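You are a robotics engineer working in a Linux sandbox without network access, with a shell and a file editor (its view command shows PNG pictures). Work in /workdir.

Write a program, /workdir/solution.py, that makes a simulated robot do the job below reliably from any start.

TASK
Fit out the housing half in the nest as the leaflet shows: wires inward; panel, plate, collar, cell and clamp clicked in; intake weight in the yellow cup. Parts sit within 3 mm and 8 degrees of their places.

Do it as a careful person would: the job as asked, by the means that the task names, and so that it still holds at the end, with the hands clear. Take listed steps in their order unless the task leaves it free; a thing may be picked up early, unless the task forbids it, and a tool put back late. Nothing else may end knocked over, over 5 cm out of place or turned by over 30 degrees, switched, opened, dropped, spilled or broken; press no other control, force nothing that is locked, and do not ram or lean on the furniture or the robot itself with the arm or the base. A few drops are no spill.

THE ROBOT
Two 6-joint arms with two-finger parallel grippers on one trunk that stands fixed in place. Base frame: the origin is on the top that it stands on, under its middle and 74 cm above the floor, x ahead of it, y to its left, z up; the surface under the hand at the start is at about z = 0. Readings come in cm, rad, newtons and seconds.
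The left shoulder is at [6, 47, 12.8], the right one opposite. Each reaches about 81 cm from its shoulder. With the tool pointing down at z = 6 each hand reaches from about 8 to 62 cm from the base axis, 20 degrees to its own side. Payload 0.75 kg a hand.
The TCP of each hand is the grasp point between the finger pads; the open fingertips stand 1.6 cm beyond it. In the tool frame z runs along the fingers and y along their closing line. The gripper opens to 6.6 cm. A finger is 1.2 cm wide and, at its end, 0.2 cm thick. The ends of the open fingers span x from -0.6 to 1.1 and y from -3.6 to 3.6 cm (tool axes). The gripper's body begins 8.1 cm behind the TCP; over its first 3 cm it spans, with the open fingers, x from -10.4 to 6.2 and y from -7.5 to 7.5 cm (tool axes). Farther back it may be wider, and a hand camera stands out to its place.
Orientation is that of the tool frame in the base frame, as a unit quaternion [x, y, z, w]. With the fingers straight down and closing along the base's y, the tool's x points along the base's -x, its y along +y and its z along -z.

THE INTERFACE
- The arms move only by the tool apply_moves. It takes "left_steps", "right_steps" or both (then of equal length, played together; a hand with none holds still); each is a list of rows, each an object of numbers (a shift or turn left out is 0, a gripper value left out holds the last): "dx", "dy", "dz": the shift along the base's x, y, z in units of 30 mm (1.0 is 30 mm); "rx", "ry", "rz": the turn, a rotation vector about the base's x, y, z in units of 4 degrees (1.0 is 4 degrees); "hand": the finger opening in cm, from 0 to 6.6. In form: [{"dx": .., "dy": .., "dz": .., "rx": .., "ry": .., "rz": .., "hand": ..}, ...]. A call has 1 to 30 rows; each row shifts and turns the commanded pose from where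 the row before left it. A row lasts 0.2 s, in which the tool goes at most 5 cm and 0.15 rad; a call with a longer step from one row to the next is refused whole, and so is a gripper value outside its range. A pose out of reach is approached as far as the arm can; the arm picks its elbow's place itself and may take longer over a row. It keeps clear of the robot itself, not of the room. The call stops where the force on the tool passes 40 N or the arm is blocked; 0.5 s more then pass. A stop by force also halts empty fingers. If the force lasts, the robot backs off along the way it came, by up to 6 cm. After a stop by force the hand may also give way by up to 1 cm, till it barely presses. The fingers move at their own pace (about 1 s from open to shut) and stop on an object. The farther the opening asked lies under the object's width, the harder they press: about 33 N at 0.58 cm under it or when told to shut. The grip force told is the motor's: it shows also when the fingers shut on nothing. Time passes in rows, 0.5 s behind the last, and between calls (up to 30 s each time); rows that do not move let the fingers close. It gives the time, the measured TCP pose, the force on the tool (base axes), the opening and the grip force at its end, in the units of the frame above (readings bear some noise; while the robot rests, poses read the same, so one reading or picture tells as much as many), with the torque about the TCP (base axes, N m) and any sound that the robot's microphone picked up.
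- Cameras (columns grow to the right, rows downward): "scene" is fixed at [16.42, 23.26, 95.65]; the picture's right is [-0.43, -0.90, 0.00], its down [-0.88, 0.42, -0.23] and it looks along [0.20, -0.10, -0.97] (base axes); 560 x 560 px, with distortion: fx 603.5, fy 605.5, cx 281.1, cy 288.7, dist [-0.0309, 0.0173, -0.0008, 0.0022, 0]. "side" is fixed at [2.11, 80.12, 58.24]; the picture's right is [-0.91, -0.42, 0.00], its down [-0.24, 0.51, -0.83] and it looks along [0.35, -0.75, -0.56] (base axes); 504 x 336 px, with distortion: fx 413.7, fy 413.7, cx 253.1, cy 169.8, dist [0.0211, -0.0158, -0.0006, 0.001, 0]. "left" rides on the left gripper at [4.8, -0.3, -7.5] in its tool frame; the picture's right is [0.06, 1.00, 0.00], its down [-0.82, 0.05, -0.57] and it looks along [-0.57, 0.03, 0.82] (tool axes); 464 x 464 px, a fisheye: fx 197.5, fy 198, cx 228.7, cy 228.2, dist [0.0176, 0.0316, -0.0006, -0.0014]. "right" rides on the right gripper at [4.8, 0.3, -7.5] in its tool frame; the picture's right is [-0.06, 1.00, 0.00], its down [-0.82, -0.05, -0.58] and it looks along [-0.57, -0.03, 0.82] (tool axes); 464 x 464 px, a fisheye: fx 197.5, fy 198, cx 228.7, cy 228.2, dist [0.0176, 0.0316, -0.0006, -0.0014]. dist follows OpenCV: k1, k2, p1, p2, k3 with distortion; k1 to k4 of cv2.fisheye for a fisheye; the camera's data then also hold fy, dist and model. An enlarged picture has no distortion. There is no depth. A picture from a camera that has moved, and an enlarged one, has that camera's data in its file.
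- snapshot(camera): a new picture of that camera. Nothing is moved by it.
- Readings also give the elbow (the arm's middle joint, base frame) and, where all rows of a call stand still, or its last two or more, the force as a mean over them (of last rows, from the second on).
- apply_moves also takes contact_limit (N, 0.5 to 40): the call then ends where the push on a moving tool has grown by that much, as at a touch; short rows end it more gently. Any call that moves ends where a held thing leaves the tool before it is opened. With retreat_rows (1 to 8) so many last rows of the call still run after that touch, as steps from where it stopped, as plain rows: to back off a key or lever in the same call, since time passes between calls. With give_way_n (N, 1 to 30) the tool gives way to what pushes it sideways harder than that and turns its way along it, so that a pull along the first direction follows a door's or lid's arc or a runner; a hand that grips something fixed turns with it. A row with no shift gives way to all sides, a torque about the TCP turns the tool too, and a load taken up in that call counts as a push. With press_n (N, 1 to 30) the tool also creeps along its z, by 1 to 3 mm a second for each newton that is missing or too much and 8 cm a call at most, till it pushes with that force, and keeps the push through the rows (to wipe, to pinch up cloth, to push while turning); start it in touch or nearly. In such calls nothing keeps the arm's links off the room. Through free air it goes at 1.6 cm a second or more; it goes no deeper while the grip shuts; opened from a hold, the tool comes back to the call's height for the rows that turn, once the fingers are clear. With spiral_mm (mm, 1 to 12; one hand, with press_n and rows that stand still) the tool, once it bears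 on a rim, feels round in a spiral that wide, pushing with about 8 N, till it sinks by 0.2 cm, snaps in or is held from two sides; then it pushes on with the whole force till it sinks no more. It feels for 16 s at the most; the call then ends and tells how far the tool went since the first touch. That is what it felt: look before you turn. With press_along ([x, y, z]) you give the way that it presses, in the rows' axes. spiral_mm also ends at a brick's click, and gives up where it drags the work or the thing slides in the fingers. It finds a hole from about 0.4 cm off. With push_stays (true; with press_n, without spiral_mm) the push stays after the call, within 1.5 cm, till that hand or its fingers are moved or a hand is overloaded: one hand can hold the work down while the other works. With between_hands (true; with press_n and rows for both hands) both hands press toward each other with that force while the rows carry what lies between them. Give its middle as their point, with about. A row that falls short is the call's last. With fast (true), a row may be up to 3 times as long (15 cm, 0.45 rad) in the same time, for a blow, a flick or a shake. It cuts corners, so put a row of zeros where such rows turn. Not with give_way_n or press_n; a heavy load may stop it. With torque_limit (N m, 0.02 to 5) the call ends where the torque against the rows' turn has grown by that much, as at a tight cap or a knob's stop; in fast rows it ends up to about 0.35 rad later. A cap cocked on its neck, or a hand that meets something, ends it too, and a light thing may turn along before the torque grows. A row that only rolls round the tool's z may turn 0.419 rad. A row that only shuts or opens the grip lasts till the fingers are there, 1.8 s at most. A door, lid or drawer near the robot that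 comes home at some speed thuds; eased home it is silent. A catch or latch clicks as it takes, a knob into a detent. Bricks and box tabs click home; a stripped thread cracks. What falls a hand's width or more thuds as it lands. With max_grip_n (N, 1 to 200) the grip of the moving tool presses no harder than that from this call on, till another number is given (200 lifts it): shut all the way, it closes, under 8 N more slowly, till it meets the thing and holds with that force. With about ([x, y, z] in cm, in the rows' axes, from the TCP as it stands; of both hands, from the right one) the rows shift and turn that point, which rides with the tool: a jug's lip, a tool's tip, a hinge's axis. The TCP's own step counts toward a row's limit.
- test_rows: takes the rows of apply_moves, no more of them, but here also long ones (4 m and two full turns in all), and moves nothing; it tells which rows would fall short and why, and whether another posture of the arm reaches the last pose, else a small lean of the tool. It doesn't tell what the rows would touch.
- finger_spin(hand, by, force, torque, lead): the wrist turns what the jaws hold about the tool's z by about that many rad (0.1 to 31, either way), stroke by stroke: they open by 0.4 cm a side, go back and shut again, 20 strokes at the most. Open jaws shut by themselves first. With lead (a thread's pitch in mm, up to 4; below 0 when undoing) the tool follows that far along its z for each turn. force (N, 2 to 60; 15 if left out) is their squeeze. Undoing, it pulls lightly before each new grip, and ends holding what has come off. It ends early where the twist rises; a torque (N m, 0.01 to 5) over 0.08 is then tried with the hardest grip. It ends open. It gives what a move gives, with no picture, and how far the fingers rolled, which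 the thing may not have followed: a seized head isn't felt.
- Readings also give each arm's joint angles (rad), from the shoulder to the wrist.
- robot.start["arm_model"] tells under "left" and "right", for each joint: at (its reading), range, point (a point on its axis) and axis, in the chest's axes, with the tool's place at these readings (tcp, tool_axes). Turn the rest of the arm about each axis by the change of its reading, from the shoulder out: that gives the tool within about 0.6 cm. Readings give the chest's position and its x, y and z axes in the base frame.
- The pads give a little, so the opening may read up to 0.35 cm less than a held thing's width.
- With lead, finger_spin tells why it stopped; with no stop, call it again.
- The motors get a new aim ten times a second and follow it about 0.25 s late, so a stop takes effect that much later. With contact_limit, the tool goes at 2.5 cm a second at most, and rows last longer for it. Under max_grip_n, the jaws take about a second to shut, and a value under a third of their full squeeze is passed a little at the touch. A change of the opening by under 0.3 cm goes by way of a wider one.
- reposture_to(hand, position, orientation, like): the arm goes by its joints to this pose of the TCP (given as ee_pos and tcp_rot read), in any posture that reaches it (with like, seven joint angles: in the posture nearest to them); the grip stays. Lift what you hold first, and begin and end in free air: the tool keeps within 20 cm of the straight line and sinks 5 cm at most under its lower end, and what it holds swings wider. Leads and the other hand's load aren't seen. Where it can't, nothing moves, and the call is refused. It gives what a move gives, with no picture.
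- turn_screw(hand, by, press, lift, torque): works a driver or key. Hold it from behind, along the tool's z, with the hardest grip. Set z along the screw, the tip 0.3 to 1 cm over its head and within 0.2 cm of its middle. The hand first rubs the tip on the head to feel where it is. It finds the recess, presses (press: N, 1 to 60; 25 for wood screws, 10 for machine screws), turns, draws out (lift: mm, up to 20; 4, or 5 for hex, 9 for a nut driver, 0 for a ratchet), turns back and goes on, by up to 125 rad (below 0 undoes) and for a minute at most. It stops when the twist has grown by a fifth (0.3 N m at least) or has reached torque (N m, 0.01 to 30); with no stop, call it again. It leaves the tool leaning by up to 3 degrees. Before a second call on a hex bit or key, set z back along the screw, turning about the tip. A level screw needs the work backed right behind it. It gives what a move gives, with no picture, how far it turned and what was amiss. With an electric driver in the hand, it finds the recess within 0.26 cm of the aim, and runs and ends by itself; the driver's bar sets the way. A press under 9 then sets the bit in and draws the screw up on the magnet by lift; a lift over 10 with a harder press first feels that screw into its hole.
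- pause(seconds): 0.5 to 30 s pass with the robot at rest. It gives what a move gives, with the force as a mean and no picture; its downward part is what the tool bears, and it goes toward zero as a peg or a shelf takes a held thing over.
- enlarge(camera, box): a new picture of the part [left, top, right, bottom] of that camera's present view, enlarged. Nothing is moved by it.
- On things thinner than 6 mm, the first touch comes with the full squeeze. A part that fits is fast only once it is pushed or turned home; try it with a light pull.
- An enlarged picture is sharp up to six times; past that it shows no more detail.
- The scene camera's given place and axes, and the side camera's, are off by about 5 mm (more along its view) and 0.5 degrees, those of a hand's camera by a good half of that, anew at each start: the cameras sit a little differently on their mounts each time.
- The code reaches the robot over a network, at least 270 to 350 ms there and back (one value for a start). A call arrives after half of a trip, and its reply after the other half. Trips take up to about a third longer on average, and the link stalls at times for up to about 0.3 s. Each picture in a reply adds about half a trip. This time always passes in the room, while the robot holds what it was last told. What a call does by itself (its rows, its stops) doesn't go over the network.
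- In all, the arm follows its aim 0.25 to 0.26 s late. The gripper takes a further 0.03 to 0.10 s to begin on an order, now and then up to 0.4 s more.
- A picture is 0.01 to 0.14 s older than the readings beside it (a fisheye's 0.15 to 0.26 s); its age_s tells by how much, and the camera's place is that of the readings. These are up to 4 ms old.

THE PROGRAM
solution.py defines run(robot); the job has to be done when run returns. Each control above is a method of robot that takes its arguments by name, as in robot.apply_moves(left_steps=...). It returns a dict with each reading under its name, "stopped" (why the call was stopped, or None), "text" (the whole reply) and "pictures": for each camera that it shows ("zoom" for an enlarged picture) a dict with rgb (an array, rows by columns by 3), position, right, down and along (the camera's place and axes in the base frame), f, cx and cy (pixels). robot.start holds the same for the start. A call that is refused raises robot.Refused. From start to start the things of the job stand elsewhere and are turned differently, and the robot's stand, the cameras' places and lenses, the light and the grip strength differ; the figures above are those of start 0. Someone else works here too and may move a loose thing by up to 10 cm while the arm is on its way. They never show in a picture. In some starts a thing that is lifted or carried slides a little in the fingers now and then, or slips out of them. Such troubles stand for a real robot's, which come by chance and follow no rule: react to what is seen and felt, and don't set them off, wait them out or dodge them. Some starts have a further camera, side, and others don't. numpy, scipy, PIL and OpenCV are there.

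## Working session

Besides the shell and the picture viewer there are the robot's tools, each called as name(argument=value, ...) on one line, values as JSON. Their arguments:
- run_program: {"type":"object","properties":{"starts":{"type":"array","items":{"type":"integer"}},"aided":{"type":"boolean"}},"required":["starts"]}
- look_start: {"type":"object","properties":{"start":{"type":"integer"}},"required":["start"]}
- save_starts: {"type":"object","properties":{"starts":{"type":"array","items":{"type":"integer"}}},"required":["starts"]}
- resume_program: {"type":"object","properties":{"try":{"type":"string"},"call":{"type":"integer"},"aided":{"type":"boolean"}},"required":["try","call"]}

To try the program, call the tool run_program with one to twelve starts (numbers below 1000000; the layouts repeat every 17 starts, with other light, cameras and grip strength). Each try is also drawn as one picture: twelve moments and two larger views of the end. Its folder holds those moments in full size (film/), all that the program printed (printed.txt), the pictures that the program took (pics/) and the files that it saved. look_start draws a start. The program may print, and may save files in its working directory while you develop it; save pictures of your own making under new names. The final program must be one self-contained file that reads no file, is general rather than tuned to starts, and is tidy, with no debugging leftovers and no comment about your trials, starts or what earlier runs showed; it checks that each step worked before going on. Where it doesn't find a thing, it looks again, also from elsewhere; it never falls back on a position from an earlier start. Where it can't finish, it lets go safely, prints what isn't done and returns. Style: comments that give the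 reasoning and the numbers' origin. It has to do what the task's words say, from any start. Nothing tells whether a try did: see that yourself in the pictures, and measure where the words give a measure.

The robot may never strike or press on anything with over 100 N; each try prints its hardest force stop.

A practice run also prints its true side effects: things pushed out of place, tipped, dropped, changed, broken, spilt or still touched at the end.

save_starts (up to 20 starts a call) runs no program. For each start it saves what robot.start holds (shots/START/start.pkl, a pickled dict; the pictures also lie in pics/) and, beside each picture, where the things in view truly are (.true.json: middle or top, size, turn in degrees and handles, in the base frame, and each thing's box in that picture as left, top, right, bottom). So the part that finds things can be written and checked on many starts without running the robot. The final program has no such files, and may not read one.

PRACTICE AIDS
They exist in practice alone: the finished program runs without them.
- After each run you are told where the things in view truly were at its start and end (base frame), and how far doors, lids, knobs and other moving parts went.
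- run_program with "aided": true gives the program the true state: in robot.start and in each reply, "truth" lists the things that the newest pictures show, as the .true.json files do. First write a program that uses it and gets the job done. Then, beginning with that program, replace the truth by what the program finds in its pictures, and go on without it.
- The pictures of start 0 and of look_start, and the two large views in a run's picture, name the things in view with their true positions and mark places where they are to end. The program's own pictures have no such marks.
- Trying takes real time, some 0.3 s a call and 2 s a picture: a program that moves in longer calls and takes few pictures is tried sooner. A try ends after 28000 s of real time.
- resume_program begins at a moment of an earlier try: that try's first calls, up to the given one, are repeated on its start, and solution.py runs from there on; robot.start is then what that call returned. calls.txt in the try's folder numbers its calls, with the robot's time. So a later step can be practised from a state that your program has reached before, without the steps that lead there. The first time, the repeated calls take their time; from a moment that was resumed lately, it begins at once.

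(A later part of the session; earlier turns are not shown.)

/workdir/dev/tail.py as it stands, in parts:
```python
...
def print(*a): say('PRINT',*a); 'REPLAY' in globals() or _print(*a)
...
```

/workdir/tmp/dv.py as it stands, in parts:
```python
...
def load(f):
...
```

```bash
cd /workdir; cat src/g_job.py
```

```text
# ---------------------------------------------------------------- the job
# The table beside the board, where the housing came from, is free for standing the clamp up.
SPARE = shift(-7, 21, TABLE)


class Job(Hands):
    """The leaflet's steps. Each can be taken up again from whatever state a mishap has left."""

    def __init__(self, robot):
        super().__init__(robot)
        self.undone = list(ORDER)
        self.again = 0  # how often the present step has gone wrong

    def begin(self):
        """Find the nest, and let each hand learn its camera's place and its own error over the bare board."""
        self.park(self.right)
        self.park(self.left)
        self.find_nest()
        self.find('housing')
        for arm, y in ((self.right, -7), (self.left, -3)):
            arm.move(hand(-9, 2 * y + 15 * (arm is self.left), 20), hand(-9, y, 6.5), speed=15, wobble=1.3)
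            self.calibrate(arm)
            self.look(arm)
            if arm is self.right:
                self.park(arm)
        self.withdraw(self.left)

    def homes(self, name):
        """Where a part can be put to be taken afresh, each with a cost."""
        if name == 'clamp':
            return [(cost, SPARE @ shift(z=height) @ turn('ZX', (yaw, tilt))) for yaw in range(-180, 180, 30)
                    for cost, height, tilt in ((0, .9, 0), (8, .8, 90), (8, .8, -90))]
        if name == 'pump':
            return [(abs(roll) / 5, CRADLES[name] @ turn('y', roll)) for roll in (0, -30, 30, -60, 60)]
        if name in OVALS:
            # Once the panel is fitted, its cradle serves the plate too. Where the hand has no room to slant, an oval is
            # first laid on the table beside the tray, which is just within its wires' reach.
            cradles = [(0, CRADLES[name])] + [(1, CRADLES['panel'])] * ('panel' in self.inside)
            return cradles + [(8, shift(7.5, 14.4, TABLE + .35) @ turn('x', tilt)) for tilt in (90, -90)] + self.flat_spots(name)
        return [(0, CRADLES[name])]

    def flat_spots(self, name):
        """The three nearest places where an oval can lie flat with room for a finger at each end."""
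        pose, heights, found = self.poses[name], self.relief(name), []
        flat = levelled(pose, 0) @ turn('x', 90 * np.sign(pose[2, 1]))
        for move in sorted(lattice([3, 3, 0, 0, 0, 0], [.6] * 6), key=np.linalg.norm)[9:]:
            under = heights_over(heights, corners_of(name, twist(move) @ flat))
            spot = shift(*move[:2], .07 - under.min()) @ flat
            # Nothing stands higher under it than what bears most of it.
            if np.quantile(under, .35) < under.min() + .1 and room(heights, hand(*spot[:3, 3], heading(spot) + 90), OPEN + .6) > .2:
                found.append((12 + np.linalg.norm(move), spot))
        return found[:3]

    def handy(self, name):
        """Whether a part lies so that it can be taken with its usual hold."""
        pose, hold = self.poses[name], USUAL[name]
        if name in ('pump', 'collar'):
            # Both hands have to fit, and the tube must not be strained.
            cm, degrees = apart(pose, CRADLES[name])
            return cm < 1.4 and degrees < 16 if name == 'pump' else cm < 1.8 and degrees < 20
        tool = pose @ hold.grip
        return (pose[2, 2] > np.cos(np.radians(25)) and room(self.relief(name), tool, hold.width + 1.4) > .05
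                and self.left.reaches(tool) and self.left.reaches(shift(z=4.5) @ tool))

    def present(self, name):
        """Find a part if it is not known, and put it back the right way up if it lies awkwardly."""
        for _ in range(4):
            if name not in self.poses:
                self.find(name)
            pose = self.poses[name]
            if name in ('cell', 'collar'):
                # Round, so any side may count as the top.
                self.poses[name] = pose @ turn('x', -np.degrees(np.arctan2(pose[2, 1], pose[2, 2])))
            if name == 'clamp' and abs(heading(pose)) > 90:
                # Alike from both ends, so the nearer way round will do.
                self.poses[name] = pose @ turn('z', 180)
            if self.handy(name):
                return
            self.shift_part(name, self.homes(name))
        raise Trouble(f'the {name} will not lie so that it can be taken')

    def fetch(self, arm, name, *heights):
        if arm.held != name:
            self.present(name)
            if self.again and not any(other.held for other in self.arms):
                # A mishap, or putting it right, may have pulled at the housing by the wires.
                self.seat_housing()
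            for other in self.arms:
                if other is not arm and not other.held:
                    self.park(other)
            self.pick(arm, name, USUAL[name], *heights)

    def click(self, arm):
        """A part snaps in under some 5 N; the second push is for one that rubs."""
        name = arm.held
        for newtons in (9, 14):
            if not arm.snapped:
                arm.press(self.over(arm, 0), newtons)
        if not arm.snapped:
            raise Trouble(f'the {name} did not click in')
        self.let_go(arm)
        if not arm.snapped:
            self.poses[name] = self.last[name]
            raise Trouble(f'the {name} has sprung out again')
        self.inside.add(name)

    def housing_sits(self, pose):
        """Barrel and handle are within 2.5 mm of their places, and no corner rides on a stop."""
        points = np.array([(0, 0, 0), (-6, 0, 0), (0, -10, 0), (0, 10, 0), (-13, 8, 0)])
        off = put(pose, points) - points
        return np.linalg.norm(off[:2, :2], axis=1).max() < .25 and off[:, 2].max() < .35

    def check_housing(self):
        """A look from the left hand, which leaves the housing's height open."""
        arm = self.left
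        if distance(arm.pose, shift(-3)) > 16:
            arm.move(hand(-5, 3, 7, -40), speed=12)
        self.level.discard('housing')
        self.see(arm, 'housing')
        if self.housing_sits(self.poses['housing']):
            self.expect('housing', levelled(self.poses['housing'], 0))
        return 'housing' in self.level

    def seat_housing(self):
        """A push can drive the light housing up the stops' chamfers, so this is done again after each part."""
        arm = self.left
        if not arm.held:
            if 'housing' not in self.poses:
                self.find('housing')
            near = distance(self.poses['housing'], PLACES['housing']) < 1.5
            if near and self.check_housing():
                return
            self.pick(arm, 'housing', USUAL['housing'], (4, 2.5) if near else (8, 2.5), 2.5)
        cm, degrees = apart(arm.pose @ arm.in_hand, PLACES['housing'])
        if cm < 1 and degrees < 4:
            self.carry([arm], .6, [.6], [.4])
            self.bring([arm], (.3,))
        else:
            self.carry([arm], 4.5, [4.5], [3])
            self.bring([arm], (2.2, 1.5), .15)
        arm.move(self.over(arm, 0), speed=3, wobble=1)
        self.let_go(arm, 2)
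        self.poses['housing'] = self.last['housing']
        if not self.check_housing():
            raise Trouble('the housing does not sit in the nest')

    def seat(self, name, clear, way, heights, *looks):
        arm = self.left
        if name not in self.inside:
            self.fetch(arm, name, *looks)
            self.carry([arm], clear, *way)
            if name in OVALS:
                # The way ends outside the housing, over the brown board, where a slide in the fingers shows.
                self.see(arm, name)
                way = [way[-1][:1], [2]]
                if self.again:
                    # Wires that have got across the slot are drawn back inward.
                    way[:1] = [7, 0, 4 * OVALS[name]], [3.5, 0, 3 * OVALS[name]]
                arm.move(*(self.over(arm, *point) for point in way), speed=6, wobble=1.3)
            self.bring([arm], heights)
            self.click(arm)

    def seat_cell(self):
        self.seat('cell', 4, ([4], [2.5]), (1.6, .8))

    def seat_collar(self):
        """A short tube ties the collar to the pump, so a hand takes each and they travel together."""
        left, right = self.arms
        if 'collar' not in self.inside:
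            if not (left.held and right.held):
                self.put_back()
                self.present('pump')
                self.last['collar'] = self.poses['pump'] @ inv(CRADLES['pump']) @ CRADLES['collar']
                self.present('collar')
                self.fetch(left, 'pump')
                right.move(shift(0, -14, 11) @ CRADLES['collar'] @ USUAL['collar'].grip, speed=15)
                self.pick(right, 'collar', USUAL['collar'])
            self.forget('weight')
            self.carry(self.arms, 5, [5], [2.8])
            self.bring(self.arms, (1.8, .9))
            self.click(right)
        if right.pose[1, 3] > -20:
            right.move(shift(0, -10, 8) @ right.pose)
        self.park(right)

    def lies(self, pose, name, cm):
        return (np.array(apart(pose, self.place(name))) < [cm, 6]).all()

    def lay(self, name, cm, gap):
        """A part that does not click is looked at, and lifted into its place again till it lies this near to it."""
        arm = self.left
        for _ in range(4):
            if name not in self.poses or self.look(arm, name)[name] < SEEN:
                self.forget(name)
                self.find(name)
            pose = self.poses[name]
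            if name == 'weight':
                # Round, so any side may count as the top. On the board it lies as high as in the cup.
                self.poses[name] = pose @ turn('y', np.degrees(np.arctan2(pose[2, 0], pose[2, 2])))
                if pose[2, 3] < PLACES[name][2, 3] + .35:
                    self.expect(name, levelled(self.poses[name], PLACES[name][2, 3]))
            if self.lies(self.poses[name], name, cm):
                return self.park(self.right)
            arm = self.shift_part(name, [(0, self.place(name))], gap)
            self.expect(name, self.place(name))
        raise Trouble(f'the {name} does not lie in its place')

    def seat_pump(self):
        """The fingers don't fit into the pump's box, so it is let go 6 mm over its bed."""
        arm = self.left
        if 'pump' not in self.inside:
            if arm.held:
                self.bring([arm], (.6,))
                self.let_go(arm)
                self.expect('pump', self.place('pump'))
            self.lay('pump', .28, .6)
            self.forget('pump')
            self.inside.add('pump')

    def seat_clamp(self):
        self.seat('clamp', 6, ([6], [3.2]), (2.2, 1), (6, 2.5))

    def seat_weight(self):
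        """Its tube is so bent that the weight has come down in the cup along with the collar, as a rule."""
        arm = self.left
        self.expect('weight', PLACES['weight'])
        arm.move(shift(z=2) @ arm.pose, shift(z=4) @ PLACES['weight'] @ USUAL['weight'].grip, wobble=1.3, gap=4)
        self.lay('weight', .22, .1)

    def seat_panel(self):
        """The lamp's wires lie behind the pump's cradle and would catch on its horns. The panel rises as the cell's
        wires slacken, and goes 2.5 cm too far, so that they are drawn over the horns and come down by the housing."""
        self.seat('panel', 3.2, ([7, 7], [9, 2], [7, -2.5, 2], [3, -2.5, 2]), (1, .5))

    def seat_plate(self):
        self.seat('plate', 3.5, ([3.5, 0, -2.3],), (1, .5))

    def put_back(self):
        """Return what is held to where it can be taken afresh. The light collar cannot drag the pump far."""
        arms = [arm for arm in self.arms if arm.held]
        names = [arm.held for arm in arms]
        if names == ['collar'] and arms[0].goal is None and distance(arms[0].pose, CRADLES['collar']) > 3.5:
            self.lower(arms[0])
        elif arms:
            usual = dict(CRADLES, clamp=SPARE @ shift(z=.9))
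            self.set_down({arm: usual[arm.held] if arm.goal is None else arm.goal for arm in arms})
        for name in names:
            self.forget(name)

    def recover(self):
        """After a mishap, see what is still in the fingers. One that has failed three times is put back, for a new hold."""
        for arm in self.arms:
            if arm.held:
                arm.fingers(0)
                if not arm.grips():
                    # What has fallen may have dragged its partner along.
                    if arm.held in ('pump', 'collar'):
                        self.forget('pump')
                        self.forget('collar')
                    self.let_go(arm)
            elif arm.pose[2, 3] < 4:
                self.withdraw(arm)
        stays = self.left.held == 'housing' or self.left.held == 'pump' and 'collar' in self.inside
        if self.again % 3 == 0 and not stays or any(arm.held and arm.goal is not None for arm in self.arms):
            self.put_back()
        if not self.right.held:
            self.park(self.right)

    def inspect(self):
        """What is not in its place, as the scene camera shows it, is marked to be done anew."""
        seen = self.survey()
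        # The pump has play in its box, and the clamp could not have clicked in over it anywhere else.
        wrong = {name for name in ORDER if name != 'pump' and seen[name][1] < SEEN}
        self.poses['housing'] = seen['housing'][0]
        if not self.housing_sits(self.poses['housing']):
            wrong.add('housing')
        if not self.lies(seen['weight'][0], 'weight', .27):
            wrong.add('weight')
        for name in wrong & self.inside:
            self.inside.remove(name)
            self.last[name] = self.place(name)
        self.undone = [name for name in ORDER if name in wrong]

    def finish(self):
        """Leave nothing in the fingers, and the hands clear."""
        for arm in self.arms[::-1]:
            if arm.held:
                self.lower(arm)
        for arm in self.arms[::-1]:
            self.park(arm)


ORDER = 'housing', 'cell', 'collar', 'pump', 'clamp', 'weight', 'panel', 'plate'
STEPS = dict(housing=[Job.seat_housing], cell=[Job.seat_cell, Job.seat_housing], collar=[Job.seat_collar],
             pump=[Job.seat_pump, Job.seat_housing], clamp=[Job.seat_clamp, Job.seat_housing], weight=[Job.seat_weight],
             panel=[Job.seat_panel], plate=[Job.seat_plate])
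ATTEMPTS = 9


def attempt(job, step):
    for job.again in range(ATTEMPTS):
        try:
            if job.again:
                job.recover()
            step(job)
            return True
        except (Trouble, job.robot.Refused) as trouble:
            print(step.__name__, trouble)
    return False


def work(job):
    """Whether the job got done and passed its inspection."""
    if attempt(job, Job.begin):
        for _ in range(3):
            while job.undone:
                if not all(attempt(job, step) for step in STEPS[job.undone[0]]):
                    return False
                job.undone.pop(0)
            if not attempt(job, Job.inspect):
                return False
            if not job.undone:
                return True
    return False


def run(robot):
    job = Job(robot)
    done = work(job)
    attempt(job, Job.finish)
    print('Done.' if done else 'Not done: ' + ', '.join(job.undone or ['the last inspection']))
```

```bash
cd /workdir; cat dev/tail.py; cat tmp/main.py; cat tmp/ed.py; cat build.py; cat S LL PL R; cat tmp/tr.py tmp/cp.py; ls; ls runs 2>/dev/null | tail -20
```

```text
# ---- dev harness: records replies, logs fits
import pickle, copy, time, sys, os
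np.set_printoptions(precision=2,suppress=True,linewidth=200)
def show(T): return np.r_[T[:3,3],Rotation.from_matrix(T[:3,:3]).as_euler('xyz',degrees=True)].round(2)
LOG=[]; FITS=[]; N=[0]
def say(*a):
    LOG.append(f'{N[0]:3d} '+' '.join(str(x) for x in a))
def strip(r):
    r=dict(r); r['pictures']={k:{kk:vv for kk,vv in p.items() if kk!='rgb'} for k,p in (r.get('pictures') or {}).items()}; return r
class Rec:
    def __init__(s,robot): s.r=robot; s.start=robot.start; s.Refused=robot.Refused; s.calls=[('start',{},strip(robot.start))]
    def __getattr__(s,name):
        def call(**kw):
            N[0]+=1
            try: r=getattr(s.r,name)(**kw)
            except s.Refused as e: say('REFUSED',e); s.calls.append((name,kw,str(e))); raise
            s.calls.append((name,kw,strip(r)))
            if name not in('snapshot','enlarge'):
                extra=[l for l in r['text'].split('\n') if l.strip() and not l.startswith(('t:','left_','right_','chest','left joints allow','right joints allow'))]
                if extra or r['stopped']: say('TEXT',r['stopped'],' | '.join(extra)[:300])
            return r
        return call
_fit=fit
def fit(views,poses,freedoms,reaches,moves=None):
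    m=_fit(views,poses,freedoms,reaches,moves)
    FITS.append((N[0],','.join(list(f.names)[0] for f in freedoms),[copy.copy(v) for v in views],dict(m.poses)) if 'REPLAY' in globals() else 0)
    back=inv(m.poses['nest']) if len(poses)>1 and 'nest' in poses else np.eye(4); out=[]
    for f,v in zip(freedoms,m.moves):
        n='nest' if 'nest' in f.names else list(f.names)[0]
        out.append(f"{n} {m.shares[n]:.2f}/{m.counts[n]} "+str(np.r_[v[:3],np.degrees(v[3:])].round(2) if n in('nest','finger') else show(back@m.poses[n])))
    say('fit',len(FITS)-1,f'v{len(views)}',' | '.join(out))
    return m
_settle=settle
def settle(goals,*a,**k):
    n=N[0]; _settle(goals,*a,**k); say('settle',N[0]-n,*[step_between(g,s.pose)[:3] for s,g in goals.items()])
_fingers=Arm.fingers
def fingers(s,gap,**k):
    _fingers(s,gap,**k); say('fingers',s.side,round(gap,2),'->',s.gap,'tip',show(s.pose@TIP@DOWN))
Arm.fingers=fingers
_run=run
_print=print
def print(*a): say('PRINT',*a); 'REPLAY' in globals() or _print(*a)
def run(robot):
    rec=Rec(robot) if 'REPLAY' not in globals() else robot
    try: main(rec)
    except Exception:
        import traceback; say(traceback.format_exc()); _print(traceback.format_exc()[-300:])
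    finally:
        if 'REPLAY' not in globals():
            pickle.dump(rec.calls,open('calls.pkl','wb')); open('log.txt','w').write('\n'.join(LOG)+'\n')

def peek(j,*points,r=5):
    for p in points: j.scene(np.array(p,float),r)

_press=Arm.press
def press(s,goal,newtons,*a,**k):
    r=_press(s,goal,newtons,*a,**k); say('press',newtons,s.snapped,'off',step_between(goal,s.pose)[:3],'F',s.force); return r
Arm.press=press
def watch(j,P=None,r=7):
    if P is None:
        j.right.move(hand(-2,-32,22,yaw=85,lean=-20),hand(0,-21,12,yaw=85,lean=-25),speed=15,wobble=1); j.rv=j.right.picture(); j.rv.pose=j.right.pose@j.right.mount; return
    j.right.picture(box_round(j.rv,np.array(P,float),r))

JOBS=[]
_init=Job.__init__
def init(s,r): _init(s,r); JOBS.append(s)
Job.__init__=init

def save_state(j,k):
    if 'REPLAY' in globals(): return
    def clean(d): return {a:b for a,b in d.items() if a not in('robot','left','right','arms','wide','rv','near')}
    wide=copy.copy(j.wide); wide.channels={}; wide.hiders=[]
    pickle.dump((k,N[0],clean(j.__dict__),[clean(a.__dict__) for a in j.arms],wide.__dict__),open(f'state_{N[0]}.pkl','wb'))
def load_state(robot,path):
    k,n,d,arms,wide=pickle.load(open(path,'rb')); N[0]=n
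    j=Job.__new__(Job); j.__dict__.update(d); j.robot=robot; j.arms=[]
    for a in arms:
        arm=Arm.__new__(Arm); arm.__dict__.update(a); arm.robot=robot; j.arms.append(arm)
    j.left,j.right=j.arms=tuple(j.arms); j.wide=View.__new__(View); j.wide.__dict__.update(wide)
    if 'REPLAY' not in globals(): open('first','w').write(str(n))
    return j,k
_attempt=attempt
def attempt(j,step):
    say('STEP',step.__name__); ok=_attempt(j,step)
    if ok and step.__name__ not in('seat_housing','finish','inspect','<lambda>','misplace'): save_state(j,step.__name__)
    return ok
_inspect=Job.inspect
def inspect(j):
    _inspect(j); print('faults',j.undone)
Job.inspect=inspect
def whole(robot,tries=None,upto=None):
    global ORDER
    if upto: ORDER=ORDER[:ORDER.index(upto)+1]; Job.inspect=lambda j:None
    global ATTEMPTS; ATTEMPTS=tries or ATTEMPTS
    try: _run(robot)
    finally:
        j=JOBS[-1]; j.scene(); peek(j,(-2,-9,0),(0,5,0),r=8)
def rest(j,names):
    try:
        for n in names:
            if not all(attempt(j,s) for s in STEPS[n]): break
        else: j.inspect()
    finally:
        attempt(j,Job.finish); j.scene(); peek(j,(-2,-9,0),(0,5,0),r=8)

# induced slips: DROPS[name] = list of path lengths (cm) into a carry
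DROPS={}; CARRY=[0]
_carry=Hands.carry
def carry(j,arms,*a):
    CARRY[0]=all(x.goal is None for x in arms)
    try: _carry(j,arms,*a)
    finally: CARRY[0]=0
Hands.carry=carry
_drive=drive
def drive(routes,gap=None,**o):
    for arm,aims in routes.items():
        if CARRY[0] and DROPS.get(arm.held):
            run=np.cumsum([np.linalg.norm((b-a)[:3,3]) for a,b in zip([arm.aim]+aims,aims)])
            k=np.searchsorted(run,DROPS[arm.held][0])
            if k<len(aims)-18*(len(aims)>20):
                DROPS[arm.held].pop(0); name=arm.held
                _drive({a:r[:k+1] for a,r in routes.items()},gap,**o); at=arm.pose@arm.in_hand
                _drive({arm:[arm.aim]*2},arm.gap+.5); r=arm.robot.pause(seconds=.5)
                t=[t for t in r.get('truth') or [] if name in t['name'].split()[-2:]]
                print('DROP',name,'from',show(at)[:3].round(1),*[f"to {(np.array(x['centre'])-[35.5,10,3]).round(1)} {x['yaw']+90:.0f} t{x['tilt']}" for x in t[:1]])
                raise Trouble('induced')
            DROPS[arm.held][0]-=run[-1]
    _drive(routes,gap,**o)
_plan=Hands.plan
def plan(j,name,goals,gap):
    say('plan',name,show(j.poses[name])); pickle.dump((name,j.poses,j.inside,goals),open(f'plan_{N[0]}.pkl','wb')) if 'REPLAY' not in globals() else 0
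    arm,hold,goal=_plan(j,name,goals,gap); a,b=j.poses[name]@hold.grip,goal@hold.grip
    say('plan',arm.side,hold.width,'tip',(hold.grip@TIP)[:3,3].round(1),'slant',round(slant(a)),round(slant(b)),'goal',show(goal).round(0)); return arm,hold,goal
Hands.plan=plan
def rng_of(robot): return np.random.default_rng(int(abs(robot.start['left_ee_pos'][0])*100+abs(robot.start['pictures']['scene']['position'][0])*1000))
def main(robot):
    arm=Arm(robot,'left'); arm.move(PARKS['left'],speed=15); out=[]
    for x,y in((15,34.7),(12,33),(10,28),(5,22),(8,12),(20,41),(17,40),(17,46),(22,46),(5,14)):
        for lean in(25,0,-20):
            s=''
            for yaw in range(-180,180,30):
                g=hand(x,y,1.4,yaw,lean)
                r=robot.test_rows(left_steps=arm.rows([shift(z=6)@g,g],None)); t=r['text']; out.append((x,y,lean,yaw,t))
                s+=('#' if 'body' in t else 'x' if 'short' in t and 'would fall' in t else '.')+('R' if arm.reaches(g) else '-')+' '
            say(x,y,lean,s)
    pickle.dump(out,open('out.pkl','wb')); _print(list(r))
A,B,C,D,E_,F,G=['/workdir/src/'+x for x in('a_geom.py','b_vision.py','c_models.py','d_arm.py','e_look.py','f_hands.py','g_job.py')]
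def sub(f,a,b,n=1):
    s=open(f).read(); assert s.count(a)==n,(f,a,s.count(a)); open(f,'w').write(s.replace(a,b))
def between(f,a,b,new):
    s=open(f).read(); i=s.index(a); j=s.index(b,i) if b else len(s); open(f,'w').write(s[:i]+new+s[j:])
import sys,glob
src=''.join(open(f).read() for f in sorted(glob.glob('/workdir/src/*.py')))
open('/workdir/dev/lib.py','w').write(src)
if len(sys.argv)>1: open('/workdir/solution.py','w').write(src+''.join('\n\n'+open(f).read() for f in sys.argv[1:] if f!='final'))
#!/bin/bash
# S run_prefix : short summary of each run
for d in /workdir/runs/$1*; do echo "== $(basename $d) $(tail -1 $d/calls.txt | cut -c1-14)"; grep -E "PRINT|press .* False|REFUSED|Error|TEXT| plan " $d/log.txt | grep -vE "heard: snap|None stops so|induced|TEXT stopped" | sed 's/  */ /g; s/\[ /[/g; s/ \]/]/g; s/PRINT //' | cut -c1-130; n=$(tail -1 $d/calls.txt | cut -d' ' -f1); python3 /workdir/tmp/tr.py $(basename $d) housing,cell,pump,collar,clamp,weight,panel,plate $((n-2)) 9999 | sed 's/ [0-9]*:/ /' | tr '\n' ';'; echo; done
#!/bin/bash
# LL run from to : compact log
d=$(ls -d /workdir/runs/$1 2>/dev/null || ls -d /workdir/runs/$1* | head -1)
/workdir/L $2 $d | awk -v n=${3:-9999} '$1<=n' | grep -v " v1 housing" | sed 's/ | nest \([0-9.]*\)\/.*/ n\1/; s/housing \([0-9.]*\)\/[0-9]* \[\([-0-9.]* [-0-9.]*\) [-0-9.]* [-0-9.]* [-0-9.]* \([-0-9.]*\)\] |/h\1[\2 \3]/; s/; the commanded pose.*//' | cut -c1-140
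#!/bin/bash
# PL run name from to: recovery log with truth
d=$(ls -d /workdir/runs/$1 2>/dev/null || ls -d /workdir/runs/$1* | head -1)
awk -v a=${3:-0} -v b=${4:-9999} '$1>=a && $1<=b' $d/log.txt | grep -E "PRINT|plan |fingers|press|v2 .*$2|REFUSED" | sed 's/  */ /g; s/\[ /[/g; s/ \]/]/g; s/PRINT //; s/ | nest \([0-9.]*\)\/.*/ n\1/; s/housing [0-9.]*\/[0-9]* \[[^]]*\] | //; s/\([0-9]\.[0-9]\)[0-9]\([] ]\)/\1\2/g; s/fit [0-9]* v2 //' | cut -c1-120
python3 /workdir/tmp/tr.py $(basename $d) $2 ${3:-0} ${4:-9999} | fold -w 2000 | cut -c1-${5:-900}
#!/bin/bash
python3 /workdir/dev/replay.py "$@"
"""tr.py run name [from to]: truth of a thing in the nest frame whenever it changes"""
import pickle,sys,glob,numpy as np
d=sorted(glob.glob('/workdir/runs/'+sys.argv[1]+'*'),key=lambda d:d.endswith(sys.argv[1]))[-1]
C=pickle.load(open(d+'/calls.pkl','rb')); a,b=(int(x) for x in sys.argv[3:5]) if len(sys.argv)>3 else (0,9999)
off=int(open(d+'/first').read()) if glob.glob(d+'/first') else 0
K=dict(housing='bare housing half',pump='leaded pump',weight='piped intake weight',panel='leaded switch panel',plate='leaded lamp plate',cell='leaded battery cell',collar='piped bottle collar',clamp='pump clamp')
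for name in sys.argv[2].split(','):
    last=None; out=[]
    for i,(n,kw,r) in enumerate(C):
        if isinstance(r,str) or not a<=i+off<=b: continue
        for t in r.get('truth') or []:
            if t['name']==K[name]:
                s=f"{np.round(np.array(t['centre'])-[35.5,10,3],1).tolist()} {t['yaw']+90:.0f} t{t['tilt']}".replace(',','')
                if s!=last: out.append(f'{i+off}:{s}')
                last=s
    print(name,' '.join(out))
"""cp.py cols size run:call[,call..] ... : montage of the pictures of these calls"""
import sys,glob,pickle,subprocess
fs=[]
for a in sys.argv[3:]:
    run,calls=a.split(':'); d=sorted(glob.glob('/workdir/runs/'+run+'*'),key=len)[0]
    C=pickle.load(open(d+'/calls.pkl','rb')); off=int(open(d+'/first').read()) if glob.glob(d+'/first') else 0
    files=sorted((f for f in glob.glob(d+'/pics/*.png') if '/000_' not in f),key=lambda f:int(f.split('/')[-1].split('_')[0]))
    pc=[i+off for i,c in enumerate(C) if i and not isinstance(c[2],str) and c[2]['pictures']]; w=dict(zip(pc,files[-len(pc):]))
    for c in calls.split(','):
        c=int(c); k=pc[c] if c<0 else max(x for x in pc if x<=c); fs.append(w[k])
subprocess.run(['python3','/workdir/tmp/mont.py','/workdir/tmp/m.png',sys.argv[1],sys.argv[2],'r']+fs)
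L
LL
PL
R
S
build.py
dev
pics
runs
shots
solution.py
src
src_v1
src_v2
src_v3
src_v4
src_v5
src_v6
start0
tmp
035_start105
035_start106
035_start107
035_start108
035_start109
035_start110
035_start111
035_start112
035_start113
036_start119
036_start120
036_start121
036_start122
036_start123
036_start124
036_start125
036_start126
036_start127
036_start128
037_start122
```

```bash
cd /workdir; cp -r src src_v7; python3 - <<'E'
import pickle
out=pickle.load(open('/workdir/runs/037_start122/out.pkl','rb'))
import collections,re
c=collections.Counter(re.sub(r'[-\d.]+','N',t) for *_,t in out)
for k,v in c.most_common(8): print(v,k[:400]); print()
E
cat runs/037_start122/log.txt | head -40
```

```text
156 every row is in reach

82 left hand would fall short: row N, N (row N: the arm would meet the robot's body; short by N cm and N rad; no clear posture reaches the last pose from here)

56 left hand would fall short: row N (row N: the arm would meet the robot's body; short by N cm and N rad; no clear posture reaches the last pose from here; it does with the tool turned by [N, N, N] rad about the base axes)

22 left hand would fall short: row N, N (row N: the arm would meet the robot's body; short by N cm and N rad; no clear posture reaches the last pose from here; it does with the tool turned by [N, N, N] rad about the base axes)

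16 left hand would fall short: row N, N (row N: joint N at its end (N is at the shoulder); short by N cm and N rad; another posture of the arm reaches the last pose)

12 left hand would fall short: row N, N (row N: joint N at its end (N is at the shoulder); short by N cm and N rad; no clear posture reaches the last pose from here; it does with the tool turned by [N, N, N] rad about the base axes)

9 left hand would fall short: row N (row N: the arm would meet the robot's body; short by N cm and N rad; no clear posture reaches the last pose from here)

4 left hand would fall short: row N, N (row N: joint N at its end (N is at the shoulder); short by N cm and N rad; no clear posture reaches the last pose from here)

  2 TEXT None left hand would fall short: row 1, 2 (row 1: the arm would meet the robot's body; short by 10.8 cm and 0.733 rad; no clear posture reaches the last pose from here)
  3 TEXT None left hand would fall short: row 1, 2 (row 1: the arm would meet the robot's body; short by 1.6 cm and 0.087 rad; no clear posture reaches the last pose from here)
  4 TEXT None every row is in reach
  5 TEXT None every row is in reach
  6 TEXT None every row is in reach
  7 TEXT None every row is in reach
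  8 TEXT None left hand would fall short: row 2 (row 2: the arm would meet the robot's body; short by 3.0 cm and 0.0 rad; no clear posture reaches the last pose from here; it does with the tool turned by [0.0, 0.262, 0.0] rad about the base axes)
  9 TEXT None left hand would fall short: row 1, 2 (row 1: the arm would meet the robot's body; short by 1.8 cm and 0.07 rad; no clear posture reaches the last pose from here)
 10 TEXT None left hand would fall short: row 1, 2 (row 1: the arm would meet the robot's body; short by 1.8 cm and 0.087 rad; no clear posture reaches the last pose from here)
 11 TEXT None left hand would fall short: row 2 (row 2: the arm would meet the robot's body; short by 4.8 cm and 0.0 rad; no clear posture reaches the last pose from here)
 12 TEXT None left hand would fall short: row 1, 2 (row 1: the arm would meet the robot's body; short by 2.7 cm and 0.209 rad; no clear posture reaches the last pose from here; it does with the tool turned by [0.157, 0.471, -0.157] rad about the base axes)
 13 TEXT None left hand would fall short: row 1, 2 (row 1: the arm would meet the robot's body; short by 7.8 cm and 0.646 rad; no clear posture reaches the last pose from here)
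 13 15 34.7 25 #R #R .R .R .R .R #R #R #R #R #R #R 
 14 TEXT None left hand would fall short: row 1, 2 (row 1: the arm would meet the robot's body; short by 1.0 cm and 0.07 rad; no clear posture reaches the last pose from here; it does with the tool turned by [0.367, 0.367, 0.0] rad about the base axes)
 15 TEXT None left hand would fall short: row 1, 2 (row 1: the arm would meet the robot's body; short by 1.1 cm and 0.07 rad; no clear posture reaches the last pose from here)
 16 TEXT None left hand would fall short: row 2 (row 2: the arm would meet the robot's body; short by 5.0 cm and 0.0 rad; no clear posture reaches the last pose from here; it does with the tool turned by [0.262, 0.454, 0.0] rad about the base axes)
 17 TEXT None every row is in reach
 18 TEXT None every row is in reach
 19 TEXT None left hand would fall short: row 2 (row 2: the arm would meet the robot's body; short by 0.7 cm and 0.0 rad; no clear posture reaches the last pose from here; it does with the tool turned by [-0.07, 0.244, 0.0] rad about the base axes)
 20 TEXT None left hand would fall short: row 1, 2 (row 1: the arm would meet the robot's body; short by 1.4 cm and 0.035 rad; no clear posture reaches the last pose from here; it does with the tool turned by [0.367, 0.367, 0.0] rad about the base axes)
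 21 TEXT None left hand would fall short: row 1, 2 (row 1: the arm would meet the robot's body; short by 1.4 cm and 0.052 rad; no clear posture reaches the last pose from here)
 22 TEXT None left hand would fall short: row 1, 2 (row 1: the arm would meet the robot's body; short by 1.3 cm and 0.07 rad; no clear posture reaches the last pose from here; it does with the tool turned by [0.506, 0.14, 0.0] rad about the base axes)
 23 TEXT None left hand would fall short: row 2 (row 2: the arm would meet the robot's body; short by 1.3 cm and 0.0 rad; no clear posture reaches the last pose from here; it does with the tool turned by [0.0, 0.262, 0.0] rad about the base axes)
 24 TEXT None every row is in reach
 25 TEXT None left hand would fall short: row 2 (row 2: the arm would meet the robot's body; short by 1.8 cm and 0.0 rad; no clear posture reaches the last pose from here; it does with the tool turned by [-0.07, 0.244, 0.0] rad about the base axes)
 25 15 34.7 0 #R #R #R .R .R #R #R #R #R #R .- #R 
 26 TEXT None left hand would fall short: row 2 (row 2: the arm would meet the robot's body; short by 4.4 cm and 0.0 rad; no clear posture reaches the last pose from here; it does with the tool turned by [0.244, 0.0, -0.087] rad about the base axes)
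 27 TEXT None left hand would fall short: row 1, 2 (row 1: the arm would meet the robot's body; short by 1.4 cm and 0.07 rad; no clear posture reaches the last pose from here)
 28 TEXT None left hand would fall short: row 1, 2 (row 1: the arm would meet the robot's body; short by 1.5 cm and 0.052 rad; no clear posture reaches the last pose from here)
 29 TEXT None left hand would fall short: row 2 (row 2: the arm would meet the robot's body; short by 3.6 cm and 0.0 rad; no clear posture reaches the last pose from here; it does with the tool turned by [0.367, 0.349, -0.14] rad about the base axes)
 30 TEXT None left hand would fall short: row 2 (row 2: the arm would meet the robot's body; short by 1.7 cm and 0.0 rad; no clear posture reaches the last pose from here; it does with the tool turned by [0.07, 0.244, -0.07] rad about the base axes)
 31 TEXT None left hand would fall short: row 2 (row 2: the arm would meet the robot's body; short by 4.0 cm and 0.0 rad; no clear posture reaches the last pose from here; it does with the tool turned by [0.262, 0.454, 0.0] rad about the base axes)
 32 TEXT None left hand would fall short: row 1, 2 (row 1: the arm would meet the robot's body; short by 1.6 cm and 0.035 rad; no clear posture reaches the last pose from here)
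 33 TEXT None left hand would fall short: row 1, 2 (row 1: the arm would meet the robot's body; short by 1.6 cm and 0.052 rad; no clear posture reaches the last pose from here)
 34 TEXT None left hand would fall short: row 2 (row 2: the arm would meet the robot's body; short by 3.9 cm and 0.0 rad; no clear posture reaches the last pose from here; it does with the tool turned by [0.122, 0.209, 0.087] rad about the base axes)
 35 TEXT None every row is in reach
 36 TEXT None left hand would fall short: row 1, 2 (row 1: joint 6 at its end (1 is at the shoulder); short by 0.3 cm and 0.017 rad; no clear posture reaches the last pose from here; it does with the tool turned by [0.122, -0.209, -0.087] rad about the base axes)
 37 TEXT None every row is in reach
 37 15 34.7 -20 #R #R #R #R #R #R #R #R #R .R x- .R 
 38 TEXT None left hand would fall short: row 1, 2 (row 1: the arm would meet the robot's body; short by 14.0 cm and 0.925 rad; no clear posture reaches the last pose from here; it does with the tool turned by [0.471, 0.0, 0.209] rad about the base axes)
```

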